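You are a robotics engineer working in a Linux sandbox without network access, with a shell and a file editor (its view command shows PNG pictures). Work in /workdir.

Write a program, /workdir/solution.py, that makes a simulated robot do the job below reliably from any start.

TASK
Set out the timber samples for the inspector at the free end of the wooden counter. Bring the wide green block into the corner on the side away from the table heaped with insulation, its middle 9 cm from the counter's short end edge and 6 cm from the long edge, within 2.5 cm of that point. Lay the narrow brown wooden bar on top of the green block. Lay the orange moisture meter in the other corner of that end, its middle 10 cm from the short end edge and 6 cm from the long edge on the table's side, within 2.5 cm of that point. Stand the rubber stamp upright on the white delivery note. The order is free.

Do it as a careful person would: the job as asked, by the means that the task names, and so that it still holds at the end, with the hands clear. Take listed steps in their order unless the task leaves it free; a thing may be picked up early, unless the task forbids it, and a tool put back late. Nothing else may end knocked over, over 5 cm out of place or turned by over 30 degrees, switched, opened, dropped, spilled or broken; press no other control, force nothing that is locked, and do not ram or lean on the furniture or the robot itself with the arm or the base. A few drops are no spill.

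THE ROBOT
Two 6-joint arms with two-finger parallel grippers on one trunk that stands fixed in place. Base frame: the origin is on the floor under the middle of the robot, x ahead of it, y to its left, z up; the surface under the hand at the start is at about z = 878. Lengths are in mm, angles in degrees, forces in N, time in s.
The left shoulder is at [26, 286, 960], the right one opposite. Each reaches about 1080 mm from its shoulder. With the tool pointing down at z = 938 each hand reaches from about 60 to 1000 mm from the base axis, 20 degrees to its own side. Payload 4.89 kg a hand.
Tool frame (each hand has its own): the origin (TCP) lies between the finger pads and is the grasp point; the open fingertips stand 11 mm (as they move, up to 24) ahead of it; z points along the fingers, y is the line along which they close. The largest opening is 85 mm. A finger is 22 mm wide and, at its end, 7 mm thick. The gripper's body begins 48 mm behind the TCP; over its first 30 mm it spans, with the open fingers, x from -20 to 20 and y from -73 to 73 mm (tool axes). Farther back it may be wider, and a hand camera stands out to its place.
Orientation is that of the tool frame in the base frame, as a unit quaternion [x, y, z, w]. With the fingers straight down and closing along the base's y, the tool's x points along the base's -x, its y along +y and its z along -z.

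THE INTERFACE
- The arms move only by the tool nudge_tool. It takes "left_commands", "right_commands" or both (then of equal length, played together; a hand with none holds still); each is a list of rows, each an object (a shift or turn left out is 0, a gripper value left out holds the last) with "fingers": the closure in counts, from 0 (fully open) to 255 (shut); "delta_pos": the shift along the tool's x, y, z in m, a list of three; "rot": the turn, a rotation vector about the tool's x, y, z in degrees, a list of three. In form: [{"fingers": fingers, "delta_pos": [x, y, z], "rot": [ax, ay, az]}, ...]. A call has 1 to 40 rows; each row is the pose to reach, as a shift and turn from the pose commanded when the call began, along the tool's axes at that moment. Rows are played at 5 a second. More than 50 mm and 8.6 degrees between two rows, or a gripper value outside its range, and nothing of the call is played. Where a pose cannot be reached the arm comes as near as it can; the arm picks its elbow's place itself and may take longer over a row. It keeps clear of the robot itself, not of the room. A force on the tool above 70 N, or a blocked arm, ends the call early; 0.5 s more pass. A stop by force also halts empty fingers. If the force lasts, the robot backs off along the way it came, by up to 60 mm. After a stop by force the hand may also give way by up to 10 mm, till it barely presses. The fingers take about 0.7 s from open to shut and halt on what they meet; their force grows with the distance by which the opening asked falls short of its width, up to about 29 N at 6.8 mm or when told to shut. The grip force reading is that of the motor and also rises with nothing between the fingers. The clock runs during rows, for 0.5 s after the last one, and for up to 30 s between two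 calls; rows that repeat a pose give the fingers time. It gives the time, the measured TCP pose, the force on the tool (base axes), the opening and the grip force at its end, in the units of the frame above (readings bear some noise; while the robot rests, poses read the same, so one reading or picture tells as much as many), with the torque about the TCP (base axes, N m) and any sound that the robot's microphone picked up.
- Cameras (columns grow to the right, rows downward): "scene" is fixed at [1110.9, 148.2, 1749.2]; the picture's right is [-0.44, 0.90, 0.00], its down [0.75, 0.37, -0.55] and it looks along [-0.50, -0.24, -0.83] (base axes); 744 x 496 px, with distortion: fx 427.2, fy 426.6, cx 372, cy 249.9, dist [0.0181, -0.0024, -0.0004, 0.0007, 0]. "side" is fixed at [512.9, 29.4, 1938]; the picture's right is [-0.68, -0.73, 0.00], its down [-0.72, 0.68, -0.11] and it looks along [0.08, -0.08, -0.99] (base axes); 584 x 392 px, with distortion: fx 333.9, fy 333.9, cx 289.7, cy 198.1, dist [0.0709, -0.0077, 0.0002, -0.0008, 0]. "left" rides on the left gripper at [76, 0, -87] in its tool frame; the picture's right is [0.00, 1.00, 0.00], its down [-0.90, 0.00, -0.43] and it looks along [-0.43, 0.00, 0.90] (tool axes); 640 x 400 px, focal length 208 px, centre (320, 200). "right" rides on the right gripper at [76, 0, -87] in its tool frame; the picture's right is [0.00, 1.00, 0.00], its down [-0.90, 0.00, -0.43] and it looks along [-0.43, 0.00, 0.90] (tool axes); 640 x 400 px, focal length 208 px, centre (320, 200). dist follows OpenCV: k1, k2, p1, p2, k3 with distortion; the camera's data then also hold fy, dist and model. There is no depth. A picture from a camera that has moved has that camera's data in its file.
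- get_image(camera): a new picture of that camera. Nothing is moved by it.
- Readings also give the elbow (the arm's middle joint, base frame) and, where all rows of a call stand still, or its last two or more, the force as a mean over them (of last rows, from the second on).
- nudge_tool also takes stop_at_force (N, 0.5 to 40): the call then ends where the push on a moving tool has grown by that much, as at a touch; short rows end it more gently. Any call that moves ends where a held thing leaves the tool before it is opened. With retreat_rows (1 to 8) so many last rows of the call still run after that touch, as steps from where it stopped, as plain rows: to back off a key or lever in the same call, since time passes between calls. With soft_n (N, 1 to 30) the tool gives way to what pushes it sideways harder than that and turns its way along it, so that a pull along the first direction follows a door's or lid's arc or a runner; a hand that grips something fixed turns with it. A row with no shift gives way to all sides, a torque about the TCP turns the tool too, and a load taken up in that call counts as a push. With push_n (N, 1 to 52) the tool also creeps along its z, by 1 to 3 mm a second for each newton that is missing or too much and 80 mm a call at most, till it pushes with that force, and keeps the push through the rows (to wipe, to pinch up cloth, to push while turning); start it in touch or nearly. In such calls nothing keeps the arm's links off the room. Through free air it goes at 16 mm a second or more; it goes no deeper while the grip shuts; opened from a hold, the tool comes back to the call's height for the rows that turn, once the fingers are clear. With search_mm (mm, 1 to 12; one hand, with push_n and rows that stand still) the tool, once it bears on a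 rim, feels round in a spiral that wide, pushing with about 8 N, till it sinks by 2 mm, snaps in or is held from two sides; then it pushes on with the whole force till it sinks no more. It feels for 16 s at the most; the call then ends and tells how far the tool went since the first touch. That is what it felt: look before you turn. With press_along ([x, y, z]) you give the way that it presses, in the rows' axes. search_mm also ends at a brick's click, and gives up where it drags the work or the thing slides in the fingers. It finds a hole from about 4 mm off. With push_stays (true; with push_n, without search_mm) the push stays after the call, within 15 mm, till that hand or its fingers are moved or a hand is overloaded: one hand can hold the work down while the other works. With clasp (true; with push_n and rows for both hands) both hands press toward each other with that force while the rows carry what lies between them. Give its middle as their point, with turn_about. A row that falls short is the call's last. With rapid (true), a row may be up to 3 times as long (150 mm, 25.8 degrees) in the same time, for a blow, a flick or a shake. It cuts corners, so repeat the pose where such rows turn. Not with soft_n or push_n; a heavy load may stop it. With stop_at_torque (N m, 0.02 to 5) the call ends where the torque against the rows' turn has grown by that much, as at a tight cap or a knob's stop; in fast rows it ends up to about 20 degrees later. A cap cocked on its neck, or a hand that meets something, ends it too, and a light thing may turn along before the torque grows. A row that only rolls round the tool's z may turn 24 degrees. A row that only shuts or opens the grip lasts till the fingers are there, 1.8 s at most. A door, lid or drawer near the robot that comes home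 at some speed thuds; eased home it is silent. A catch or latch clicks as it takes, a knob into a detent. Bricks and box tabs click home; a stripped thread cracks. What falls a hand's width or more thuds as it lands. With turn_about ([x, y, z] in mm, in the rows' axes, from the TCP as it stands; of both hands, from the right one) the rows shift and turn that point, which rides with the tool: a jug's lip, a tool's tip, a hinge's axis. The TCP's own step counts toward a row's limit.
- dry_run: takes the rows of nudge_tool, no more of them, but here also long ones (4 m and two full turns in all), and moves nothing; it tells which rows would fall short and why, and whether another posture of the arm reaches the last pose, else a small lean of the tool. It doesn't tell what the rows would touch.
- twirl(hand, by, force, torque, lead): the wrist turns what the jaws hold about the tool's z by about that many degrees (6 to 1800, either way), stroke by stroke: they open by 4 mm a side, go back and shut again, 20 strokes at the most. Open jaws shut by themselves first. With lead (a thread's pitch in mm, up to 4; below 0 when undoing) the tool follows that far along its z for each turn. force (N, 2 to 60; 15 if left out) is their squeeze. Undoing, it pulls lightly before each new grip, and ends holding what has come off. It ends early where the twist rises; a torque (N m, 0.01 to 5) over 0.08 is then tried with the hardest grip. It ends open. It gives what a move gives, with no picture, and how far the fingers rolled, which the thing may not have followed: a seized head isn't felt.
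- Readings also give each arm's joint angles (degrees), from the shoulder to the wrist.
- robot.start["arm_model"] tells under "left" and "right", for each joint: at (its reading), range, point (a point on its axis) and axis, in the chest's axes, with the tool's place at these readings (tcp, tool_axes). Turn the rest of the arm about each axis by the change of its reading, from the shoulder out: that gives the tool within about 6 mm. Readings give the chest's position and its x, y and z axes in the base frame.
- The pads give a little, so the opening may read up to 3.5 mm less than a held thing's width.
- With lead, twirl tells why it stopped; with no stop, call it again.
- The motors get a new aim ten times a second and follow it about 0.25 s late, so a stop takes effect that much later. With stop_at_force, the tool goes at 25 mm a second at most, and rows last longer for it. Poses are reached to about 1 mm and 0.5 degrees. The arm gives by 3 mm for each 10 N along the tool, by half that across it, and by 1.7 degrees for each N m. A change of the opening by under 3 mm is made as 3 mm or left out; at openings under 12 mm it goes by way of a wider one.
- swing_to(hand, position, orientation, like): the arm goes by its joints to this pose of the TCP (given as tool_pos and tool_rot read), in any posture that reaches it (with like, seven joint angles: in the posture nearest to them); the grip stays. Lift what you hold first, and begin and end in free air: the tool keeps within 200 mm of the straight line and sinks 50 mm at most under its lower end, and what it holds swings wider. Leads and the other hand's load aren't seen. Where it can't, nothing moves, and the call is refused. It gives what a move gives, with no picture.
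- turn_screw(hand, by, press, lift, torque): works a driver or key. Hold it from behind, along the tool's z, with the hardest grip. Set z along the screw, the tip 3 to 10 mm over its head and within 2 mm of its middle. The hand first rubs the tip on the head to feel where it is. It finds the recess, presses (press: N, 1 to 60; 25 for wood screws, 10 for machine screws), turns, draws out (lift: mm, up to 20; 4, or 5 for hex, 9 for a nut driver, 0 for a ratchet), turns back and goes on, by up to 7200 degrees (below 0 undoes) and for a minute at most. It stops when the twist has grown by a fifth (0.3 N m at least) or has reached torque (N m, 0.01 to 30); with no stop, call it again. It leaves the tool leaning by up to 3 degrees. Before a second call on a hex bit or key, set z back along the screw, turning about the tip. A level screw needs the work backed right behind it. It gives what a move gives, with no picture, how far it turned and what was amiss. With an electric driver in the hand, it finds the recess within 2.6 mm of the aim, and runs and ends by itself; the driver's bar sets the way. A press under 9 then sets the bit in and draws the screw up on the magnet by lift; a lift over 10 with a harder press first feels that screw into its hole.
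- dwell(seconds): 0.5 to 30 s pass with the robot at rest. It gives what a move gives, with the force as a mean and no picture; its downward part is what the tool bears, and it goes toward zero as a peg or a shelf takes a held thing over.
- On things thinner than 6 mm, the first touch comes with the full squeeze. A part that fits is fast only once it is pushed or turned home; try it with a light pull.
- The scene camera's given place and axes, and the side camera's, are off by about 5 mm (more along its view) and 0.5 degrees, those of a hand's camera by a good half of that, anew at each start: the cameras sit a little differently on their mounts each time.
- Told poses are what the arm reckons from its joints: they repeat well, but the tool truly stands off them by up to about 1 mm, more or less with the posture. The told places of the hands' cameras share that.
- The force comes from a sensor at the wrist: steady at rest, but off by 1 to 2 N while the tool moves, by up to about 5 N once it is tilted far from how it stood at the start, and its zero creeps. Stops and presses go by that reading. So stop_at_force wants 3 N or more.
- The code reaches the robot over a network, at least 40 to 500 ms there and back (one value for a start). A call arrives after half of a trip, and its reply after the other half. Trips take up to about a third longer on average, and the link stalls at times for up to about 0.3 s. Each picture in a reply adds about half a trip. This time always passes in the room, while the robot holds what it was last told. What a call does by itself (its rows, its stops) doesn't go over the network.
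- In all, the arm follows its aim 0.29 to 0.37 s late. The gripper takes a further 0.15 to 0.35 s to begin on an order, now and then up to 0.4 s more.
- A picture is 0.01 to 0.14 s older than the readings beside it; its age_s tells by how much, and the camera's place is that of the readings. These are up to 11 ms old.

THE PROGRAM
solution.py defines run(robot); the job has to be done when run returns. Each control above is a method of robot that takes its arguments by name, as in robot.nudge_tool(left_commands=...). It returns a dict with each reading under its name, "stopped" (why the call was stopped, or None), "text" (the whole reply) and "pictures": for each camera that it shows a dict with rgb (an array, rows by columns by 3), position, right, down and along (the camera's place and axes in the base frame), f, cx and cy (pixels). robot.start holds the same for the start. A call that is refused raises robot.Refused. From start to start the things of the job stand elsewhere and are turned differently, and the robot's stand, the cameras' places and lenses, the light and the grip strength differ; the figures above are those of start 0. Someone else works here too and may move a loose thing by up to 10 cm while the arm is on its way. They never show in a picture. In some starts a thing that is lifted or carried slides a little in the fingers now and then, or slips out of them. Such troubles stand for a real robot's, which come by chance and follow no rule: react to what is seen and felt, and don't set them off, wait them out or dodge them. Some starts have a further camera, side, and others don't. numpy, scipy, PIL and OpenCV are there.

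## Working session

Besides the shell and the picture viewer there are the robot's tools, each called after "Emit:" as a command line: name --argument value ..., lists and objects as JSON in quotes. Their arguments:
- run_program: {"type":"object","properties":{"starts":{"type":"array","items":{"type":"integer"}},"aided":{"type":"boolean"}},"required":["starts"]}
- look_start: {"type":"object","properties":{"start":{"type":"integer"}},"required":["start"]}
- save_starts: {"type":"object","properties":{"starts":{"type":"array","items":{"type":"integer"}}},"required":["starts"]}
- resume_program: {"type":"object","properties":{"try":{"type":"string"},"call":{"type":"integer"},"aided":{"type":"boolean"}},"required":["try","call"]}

Start 0 reads:
time_s: 0.0
left_tool_pos: [537.2, 160.4, 1114.2]
left_tool_rot: [0.0, 1.0, 0.0, 0.0]
left_contact_force: [0.0, 0.0, 0.0]
left_moment: [0.0, 0.0, 0.0]
left_finger_gap: 85.2
left_grasp_force: 0.1
left_joint angles: [14.2, 4.8, 0.0, 89.2, 94.0, 90.0, 14.2]
left_elbow: [92.0, 404.9, 1384.1]
right_tool_pos: [523.7, -199.4, 1153.0]
right_tool_rot: [0.0, 1.0, 0.0, 0.0]
right_contact_force: [0.0, 0.0, 0.0]
right_moment: [0.0, 0.0, 0.0]
right_finger_gap: 85.2
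right_grasp_force: 0.0
right_joint angles: [10.3, 0.5, 0.0, 88.0, 88.5, 90.0, 10.3]
right_elbow: [63.1, -411.9, 1385.0]
chest position: [-0.0, 0.1, 960.0]
chest axes: [[1.0, -0.0002, 0.0], [0.0002, 1.0, 0.0], [0.0, 0.0, 1.0]]
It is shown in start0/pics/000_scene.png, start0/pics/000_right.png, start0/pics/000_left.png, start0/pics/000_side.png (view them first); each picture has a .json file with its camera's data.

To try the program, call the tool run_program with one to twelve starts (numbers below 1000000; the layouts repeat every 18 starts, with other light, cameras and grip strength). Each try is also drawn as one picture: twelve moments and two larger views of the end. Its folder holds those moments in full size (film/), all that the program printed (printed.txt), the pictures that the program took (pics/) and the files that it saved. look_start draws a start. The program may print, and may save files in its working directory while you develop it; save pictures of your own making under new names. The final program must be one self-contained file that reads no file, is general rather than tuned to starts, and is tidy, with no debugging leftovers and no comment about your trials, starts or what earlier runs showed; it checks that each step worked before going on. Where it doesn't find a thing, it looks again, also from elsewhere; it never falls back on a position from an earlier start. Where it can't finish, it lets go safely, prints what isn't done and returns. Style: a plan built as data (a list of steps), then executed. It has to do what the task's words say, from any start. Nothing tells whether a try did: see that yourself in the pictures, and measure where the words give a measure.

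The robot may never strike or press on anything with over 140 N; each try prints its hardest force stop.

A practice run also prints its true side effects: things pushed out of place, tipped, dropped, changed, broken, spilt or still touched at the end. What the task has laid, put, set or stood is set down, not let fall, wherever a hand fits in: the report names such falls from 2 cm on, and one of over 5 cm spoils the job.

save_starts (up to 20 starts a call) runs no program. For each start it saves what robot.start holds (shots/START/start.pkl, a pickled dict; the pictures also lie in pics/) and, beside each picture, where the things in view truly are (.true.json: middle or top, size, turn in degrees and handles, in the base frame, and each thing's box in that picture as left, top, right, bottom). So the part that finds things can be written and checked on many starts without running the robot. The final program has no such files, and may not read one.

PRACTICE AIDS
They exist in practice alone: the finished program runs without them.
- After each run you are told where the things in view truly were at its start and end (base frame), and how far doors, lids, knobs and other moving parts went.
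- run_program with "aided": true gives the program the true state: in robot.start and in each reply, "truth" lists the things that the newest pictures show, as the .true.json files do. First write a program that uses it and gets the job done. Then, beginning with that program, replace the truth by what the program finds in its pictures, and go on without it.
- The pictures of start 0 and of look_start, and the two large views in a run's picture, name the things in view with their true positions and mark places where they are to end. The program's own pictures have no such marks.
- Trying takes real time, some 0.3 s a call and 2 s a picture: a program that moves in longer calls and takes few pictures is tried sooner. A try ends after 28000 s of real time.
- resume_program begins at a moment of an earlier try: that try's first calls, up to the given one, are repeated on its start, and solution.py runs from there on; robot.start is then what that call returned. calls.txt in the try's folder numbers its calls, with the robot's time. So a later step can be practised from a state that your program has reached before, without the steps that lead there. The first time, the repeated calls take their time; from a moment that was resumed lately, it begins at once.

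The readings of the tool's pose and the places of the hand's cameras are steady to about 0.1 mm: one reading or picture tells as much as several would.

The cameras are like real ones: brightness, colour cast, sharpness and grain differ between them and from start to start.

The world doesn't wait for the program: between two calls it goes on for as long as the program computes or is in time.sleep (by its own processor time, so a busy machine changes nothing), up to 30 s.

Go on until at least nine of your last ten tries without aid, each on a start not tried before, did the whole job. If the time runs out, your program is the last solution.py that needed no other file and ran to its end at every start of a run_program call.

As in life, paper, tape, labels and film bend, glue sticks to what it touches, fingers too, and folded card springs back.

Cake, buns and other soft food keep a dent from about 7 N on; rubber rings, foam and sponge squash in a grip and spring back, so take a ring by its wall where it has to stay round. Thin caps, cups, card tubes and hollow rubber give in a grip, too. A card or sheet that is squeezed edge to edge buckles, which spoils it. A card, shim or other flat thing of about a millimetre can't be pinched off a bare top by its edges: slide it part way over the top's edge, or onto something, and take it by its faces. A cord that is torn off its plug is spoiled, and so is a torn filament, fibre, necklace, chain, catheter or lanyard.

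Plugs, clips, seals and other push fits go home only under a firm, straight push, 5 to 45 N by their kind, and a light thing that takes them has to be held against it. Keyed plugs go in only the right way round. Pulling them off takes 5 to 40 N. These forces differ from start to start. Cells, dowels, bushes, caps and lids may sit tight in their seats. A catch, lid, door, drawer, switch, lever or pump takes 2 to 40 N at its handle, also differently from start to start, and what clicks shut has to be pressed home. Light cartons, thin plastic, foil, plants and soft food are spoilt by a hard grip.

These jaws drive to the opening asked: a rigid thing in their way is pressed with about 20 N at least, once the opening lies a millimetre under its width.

```bash
cd /workdir; ls -laR . | head -50; cat start0/pics/*.json; nproc; python3 -V; pip list 2>/dev/null
```

```text
.:
total 16
drwxr-xr-x  4 agent agent 4096 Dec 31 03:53 .
drwxr-xr-x 22 root  root  4096 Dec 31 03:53 ..
drwxr-xr-x  2 agent agent 4096 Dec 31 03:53 pics
drwxr-xr-x  3 agent agent 4096 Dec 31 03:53 start0

./pics:
total 8
drwxr-xr-x 2 agent agent 4096 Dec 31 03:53 .
drwxr-xr-x 4 agent agent 4096 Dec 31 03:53 ..

./start0:
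total 12
drwxr-xr-x 3 agent agent 4096 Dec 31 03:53 .
drwxr-xr-x 4 agent agent 4096 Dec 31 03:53 ..
drwxr-xr-x 2 agent agent 4096 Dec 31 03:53 pics

./start0/pics:
total 1460
drwxr-xr-x 2 agent agent   4096 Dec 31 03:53 .
drwxr-xr-x 3 agent agent   4096 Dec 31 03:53 ..
-rw-r--r-- 1 agent agent    193 Jan  1  1970 000_left.json
-rw-r--r-- 1 agent agent 350134 Jan  1  1970 000_left.png
-rw-r--r-- 1 agent agent    190 Jan  1  1970 000_right.json
-rw-r--r-- 1 agent agent 320186 Jan  1  1970 000_right.png
-rw-r--r-- 1 agent agent    275 Jan  1  1970 000_scene.json
-rw-r--r-- 1 agent agent 461216 Jan  1  1970 000_scene.png
-rw-r--r-- 1 agent agent    274 Jan  1  1970 000_side.json
-rw-r--r-- 1 agent agent 330005 Jan  1  1970 000_side.png
{"position": [460.1, 160.9, 1200.9], "right": [-0.0006, 1.0, 0.0007], "down": [0.9027, 0.0002, 0.4304], "along": [0.4304, 0.0009, -0.9027], "f": 207.6, "cx": 320.0, "cy": 200.0, "age_s": 0.026}{"position": [447.9, -199.5, 1239.5], "right": [-0.0005, 1.0, 0.0009], "down": [0.9025, 0.0, 0.4307], "along": [0.4307, 0.001, -0.9025], "f": 207.6, "cx": 320.0, "cy": 200.0, "age_s": 0.027}{"position": [1110.9, 148.2, 1749.2], "right": [-0.4383, 0.8988, 0.0], "down": [0.7495, 0.3655, -0.5519], "along": [-0.4961, -0.2419, -0.8339], "f": 427.2, "cx": 372.0, "cy": 249.9, "fy": 426.6, "dist": [0.0181, -0.0024, -0.0004, 0.0007, 0], "model": "radial", "age_s": 0.07}{"position": [512.9, 29.4, 1938.0], "right": [-0.6847, -0.7288, 0.0], "down": [-0.7243, 0.6805, -0.1111], "along": [0.081, -0.0761, -0.9938], "f": 333.9, "cx": 289.7, "cy": 198.1, "fy": 333.9, "dist": [0.0709, -0.0077, 0.0002, -0.0008, 0], "model": "radial", "age_s": 0.054}2
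Python 3.13.15
```

View /workdir/start0/pics/000_scene.png

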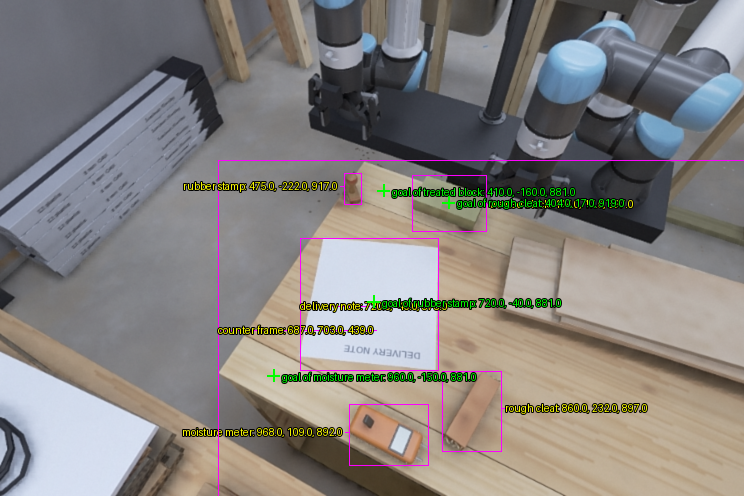

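View /workdir/start0/pics/000_right.png

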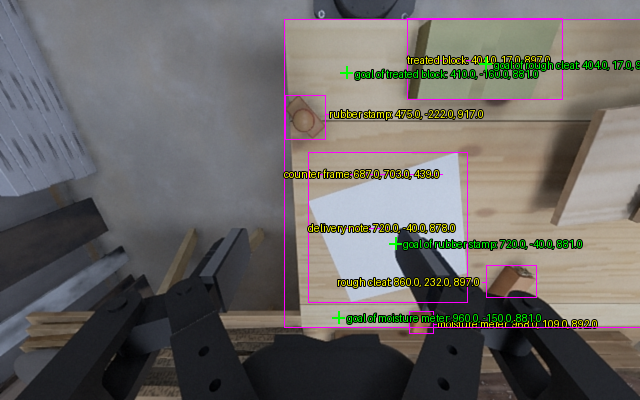

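View /workdir/start0/pics/000_left.png

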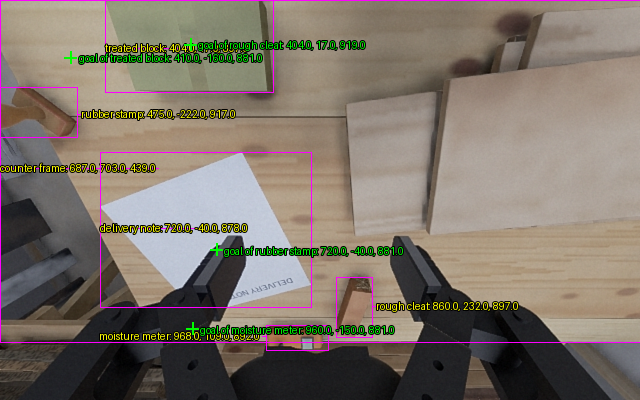

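View /workdir/start0/pics/000_side.png

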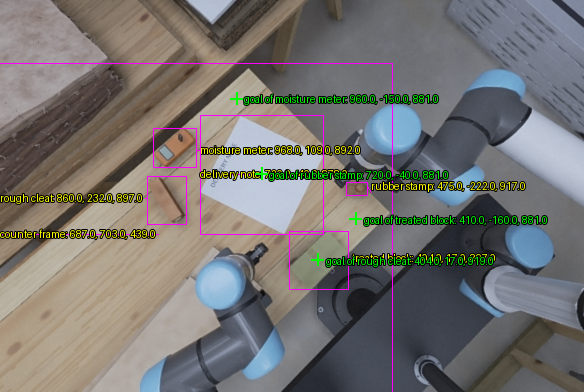

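Emit:
save_starts --starts '[0,1,2,3,4,5,6,7,8,9,10,11,12,13,14,15,16,17]'

```text
shots/0: start.pkl, pics/000_scene.true.json, pics/000_right.true.json, pics/000_left.true.json, pics/000_side.true.json
shots/1: start.pkl, pics/000_scene.true.json, pics/000_right.true.json, pics/000_left.true.json, pics/000_side.true.json
shots/2: start.pkl, pics/000_scene.true.json, pics/000_right.true.json, pics/000_left.true.json, pics/000_side.true.json
shots/3: start.pkl, pics/000_scene.true.json, pics/000_right.true.json, pics/000_left.true.json, pics/000_side.true.json
shots/4: start.pkl, pics/000_scene.true.json, pics/000_right.true.json, pics/000_left.true.json, pics/000_side.true.json
shots/5: start.pkl, pics/000_scene.true.json, pics/000_right.true.json, pics/000_left.true.json, pics/000_side.true.json
shots/6: start.pkl, pics/000_scene.true.json, pics/000_right.true.json, pics/000_left.true.json, pics/000_side.true.json
shots/7: start.pkl, pics/000_scene.true.json, pics/000_right.true.json, pics/000_left.true.json, pics/000_side.true.json
shots/8: start.pkl, pics/000_scene.true.json, pics/000_right.true.json, pics/000_left.true.json, pics/000_side.true.json
shots/9: start.pkl, pics/000_scene.true.json, pics/000_right.true.json, pics/000_left.true.json, pics/000_side.true.json
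shots/10: start.pkl, pics/000_scene.true.json, pics/000_right.true.json, pics/000_left.true.json, pics/000_side.true.json
shots/11: start.pkl, pics/000_scene.true.json, pics/000_right.true.json, pics/000_left.true.json, pics/000_side.true.json
shots/12: start.pkl, pics/000_scene.true.json, pics/000_right.true.json, pics/000_left.true.json, pics/000_side.true.json
shots/13: start.pkl, pics/000_scene.true.json, pics/000_right.true.json, pics/000_left.true.json, pics/000_side.true.json
shots/14: start.pkl, pics/000_scene.true.json, pics/000_right.true.json, pics/000_left.true.json, pics/000_side.true.json
shots/15: start.pkl, pics/000_scene.true.json, pics/000_right.true.json, pics/000_left.true.json, pics/000_side.true.json
shots/16: start.pkl, pics/000_scene.true.json, pics/000_right.true.json, pics/000_left.true.json, pics/000_side.true.json
shots/17: start.pkl, pics/000_scene.true.json, pics/000_right.true.json, pics/000_left.true.json, pics/000_side.true.json
```

```bash
cd /workdir; ls -la shots/0 shots/0/pics; cat shots/0/pics/000_scene.true.json; python3 -c "
import pickle
d=pickle.load(open('shots/0/start.pkl','rb'))
for k,v in d.items():
    if k=='pictures':
        for c,p in v.items(): print(c,{a:(b if a!='rgb' else b.shape) for a,b in p.items()})
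    else: print(k,repr(v))
"; python3 -c "
import numpy,scipy,cv2,PIL;print(numpy.__version__,scipy.__version__,cv2.__version__,PIL.__version__)"; python3 -c "import matplotlib"; free -g
```

```text
shots/0:
total 3272
drwxr-xr-x  3 agent agent    4096 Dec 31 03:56 .
drwxr-xr-x 20 agent agent    4096 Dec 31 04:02 ..
drwxr-xr-x  2 agent agent    4096 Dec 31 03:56 pics
-rw-r--r--  1 agent agent 3335103 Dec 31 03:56 start.pkl

shots/0/pics:
total 1460
drwxr-xr-x 2 agent agent   4096 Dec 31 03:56 .
drwxr-xr-x 3 agent agent   4096 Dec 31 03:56 ..
-rw-r--r-- 1 agent agent    193 Jan  1  1970 000_left.json
-rw-r--r-- 1 agent agent 353574 Jan  1  1970 000_left.png
-rw-r--r-- 1 agent agent   1252 Jan  1  1970 000_left.true.json
-rw-r--r-- 1 agent agent    190 Jan  1  1970 000_right.json
-rw-r--r-- 1 agent agent 314992 Jan  1  1970 000_right.png
-rw-r--r-- 1 agent agent   1259 Jan  1  1970 000_right.true.json
-rw-r--r-- 1 agent agent    275 Jan  1  1970 000_scene.json
-rw-r--r-- 1 agent agent 458332 Jan  1  1970 000_scene.png
-rw-r--r-- 1 agent agent   1263 Jan  1  1970 000_scene.true.json
-rw-r--r-- 1 agent agent    274 Jan  1  1970 000_side.json
-rw-r--r-- 1 agent agent 322641 Jan  1  1970 000_side.png
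-rw-r--r-- 1 agent agent   1262 Jan  1  1970 000_side.true.json
{"time_s": 0.0, "things": [{"name": "moisture meter", "centre": [968.0, 109.0, 892.0], "size": [56.0, 143.0, 28.0], "yaw": 0.0, "tilt": 0, "foot_top_z": [878.0, 906.0], "box": [349, 404, 428, 465]}, {"name": "counter frame", "centre": [687.0, 703.0, 439.0], "size": [1907.0, 673.0, 878.0], "yaw": -90.0, "tilt": 0, "foot_top_z": [0.0, 878.0], "box": [218, 160, 752, 504]}, {"name": "rubber stamp", "centre": [475.0, -222.0, 917.0], "size": [62.0, 32.0, 78.0], "yaw": 43.0, "tilt": 0, "foot_top_z": [878.0, 956.0], "handles": [[475.0, -222.0, 939.0]], "box": [344, 173, 361, 204]}, {"name": "delivery note", "centre": [720.0, -40.0, 878.0], "corners": [[909.0, -120.0, 878.0], [813.0, 143.0, 878.0], [531.0, 40.0, 878.0], [627.0, -223.0, 878.0]], "top_z": 879.0, "own_corners": [[531.0, 40.0, 878.0], [627.0, -223.0, 878.0], [909.0, -120.0, 878.0], [813.0, 143.0, 878.0]], "lies_open": 1.0, "box": [300, 238, 438, 370]}, {"name": "treated block", "centre": [404.0, 17.0, 897.0], "size": [160.0, 89.0, 38.0], "yaw": -90.0, "tilt": 0, "foot_top_z": [878.0, 916.0], "box": [412, 175, 486, 231]}, {"name": "rough cleat", "centre": [860.0, 232.0, 897.0], "size": [140.0, 40.0, 38.0], "yaw": -10.0, "tilt": 0, "foot_top_z": [878.0, 916.0], "box": [442, 371, 501, 451]}]}stopped None
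text 'time_s: 0.0\nleft_tool_pos: [537.2, 160.4, 1114.2]\nleft_tool_rot: [0.0, 1.0, 0.0, 0.0]\nleft_contact_force: [0.0, 0.0, 0.0]\nleft_moment: [0.0, 0.0, 0.0]\nleft_finger_gap: 85.2\nleft_grasp_force: 0.1\nleft_joint angles: [14.2, 4.8, 0.0, 89.2, 94.0, 90.0, 14.2]\nleft_elbow: [92.0, 404.9, 1384.1]\nright_tool_pos: [523.7, -199.4, 1153.0]\nright_tool_rot: [0.0, 1.0, 0.0, 0.0]\nright_contact_force: [0.0, 0.0, 0.0]\nright_moment: [0.0, 0.0, 0.0]\nright_finger_gap: 85.2\nright_grasp_force: 0.0\nright_joint angles: [10.3, 0.5, 0.0, 88.0, 88.5, 90.0, 10.3]\nright_elbow: [63.1, -411.9, 1385.0]\nchest position: [-0.0, 0.1, 960.0]\nchest axes: [[1.0, -0.0002, 0.0], [0.0002, 1.0, 0.0], [0.0, 0.0, 1.0]]'
time_s 0.0
left_tool_pos [537.2, 160.4, 1114.2]
left_tool_rot [0.0, 1.0, 0.0, 0.0]
left_contact_force [0.0, 0.0, 0.0]
left_moment [0.0, 0.0, 0.0]
left_finger_gap 85.2
left_grasp_force 0.1
left_joint angles [14.2, 4.8, 0.0, 89.2, 94.0, 90.0, 14.2]
left_elbow [92.0, 404.9, 1384.1]
right_tool_pos [523.7, -199.4, 1153.0]
right_tool_rot [0.0, 1.0, 0.0, 0.0]
right_contact_force [0.0, 0.0, 0.0]
right_moment [0.0, 0.0, 0.0]
right_finger_gap 85.2
right_grasp_force 0.0
right_joint angles [10.3, 0.5, 0.0, 88.0, 88.5, 90.0, 10.3]
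right_elbow [63.1, -411.9, 1385.0]
chest position [-0.0, 0.1, 960.0]
chest axes [[1.0, -0.0002, 0.0], [0.0002, 1.0, 0.0], [0.0, 0.0, 1.0]]
scene {'position': array([1110.9,  148.2, 1749.2]), 'right': array([-0.4383,  0.8988,  0.    ]), 'down': array([ 0.7495,  0.3655, -0.5519]), 'along': array([-0.4961, -0.2419, -0.8339]), 'f': 427.2, 'cx': 372.0, 'cy': 249.9, 'fy': 426.6, 'dist': array([ 0.0181, -0.0024, -0.0004,  0.0007,  0.    ]), 'model': 'radial', 'age_s': 0.07, 'rgb': (496, 744, 3)}
right {'position': array([ 447.9, -199.5, 1239.5]), 'right': array([-5.e-04,  1.e+00,  9.e-04]), 'down': array([0.9025, 0.    , 0.4307]), 'along': array([ 0.4307,  0.001 , -0.9025]), 'f': 207.6, 'cx': 320.0, 'cy': 200.0, 'age_s': 0.027, 'rgb': (400, 640, 3)}
left {'position': array([ 460.1,  160.9, 1200.9]), 'right': array([-6.e-04,  1.e+00,  7.e-04]), 'down': array([9.027e-01, 2.000e-04, 4.304e-01]), 'along': array([ 4.304e-01,  9.000e-04, -9.027e-01]), 'f': 207.6, 'cx': 320.0, 'cy': 200.0, 'age_s': 0.026, 'rgb': (400, 640, 3)}
side {'position': array([ 512.9,   29.4, 1938. ]), 'right': array([-0.6847, -0.7288,  0.    ]), 'down': array([-0.7243,  0.6805, -0.1111]), 'along': array([ 0.081 , -0.0761, -0.9938]), 'f': 333.9, 'cx': 289.7, 'cy': 198.1, 'fy': 333.9, 'dist': array([ 0.0709, -0.0077,  0.0002, -0.0008,  0.    ]), 'model': 'radial', 'age_s': 0.054, 'rgb': (392, 584, 3)}
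arm_model {'left': {'at': [14.24, 4.75, 0.0, 89.23, 93.99, 90.0, 14.23], 'range': [[-170.0, 170.0], [-95.0, 112.0], [0.0, 0.0], [2.0, 164.0], [-66.0, 273.0], [-170.0, 170.0], [-175.0, 175.0]], 'point': [[60.0, 420.0, 0.0], [26.1, 286.2, 0.0], [26.1, 286.2, 0.0], [92.4, 404.6, 423.5], [471.4, 308.4, 396.3], [440.2, 185.3, 396.3], [537.1, 160.7, 296.3]], 'axis': [[0.0, 0.0, -1.0], [0.2459, 0.9693, 0.0], [0.0, 0.0, 0.0], [0.2459, 0.9693, 0.0], [-0.2459, -0.9693, 0.0], [0.9693, -0.2459, 0.0001], [-0.0001, 0.0001, 1.0]], 'slides': [False, False, False, False, False, False, False], 'tcp': [537.2, 160.7, 154.3], 'tool_axes': [[-1.0, 0.0001, -0.0001], [0.0001, 1.0, -0.0001], [0.0001, -0.0001, -1.0]]}, 'right': {'at': [10.31, 0.53, 0.0, 88.0, 88.54, 89.99, 10.32], 'range': [[-170.0, 170.0], [-95.0, 112.0], [0.0, 0.0], [2.0, 164.0], [-66.0, 273.0], [-170.0, 170.0], [-175.0, 175.0]], 'point': [[60.0, -420.0, 0.0], [35.3, -284.2, 0.0], [35.3, -284.2, 0.0], [62.6, -412.4, 425.0], [448.2, -342.3, 435.0], [425.4, -217.3, 435.0], [523.8, -199.4, 335.0]], 'axis': [[0.0, 0.0, 1.0], [-0.179, 0.9839, 0.0], [0.0, 0.0, 0.0], [-0.179, 0.9839, 0.0], [0.179, -0.9839, 0.0], [-0.9839, -0.179, -0.0002], [0.0002, 0.0002, -1.0]], 'slides': [False, False, False, False, False, False, False], 'tcp': [523.9, -199.4, 193.0], 'tool_axes': [[-1.0, 0.0002, -0.0002], [0.0002, 1.0, 0.0002], [0.0002, 0.0002, -1.0]]}}
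2.3.5 1.16.1 4.12.0 12.3.0
               total        used        free      shared  buff/cache   available
Mem:               3           0           3           0           0           3
Swap:              0           0           0Traceback (most recent call last):
  File "<string>", line 1, in <module>
    import matplotlib
ModuleNotFoundError: No module named 'matplotlib'
```

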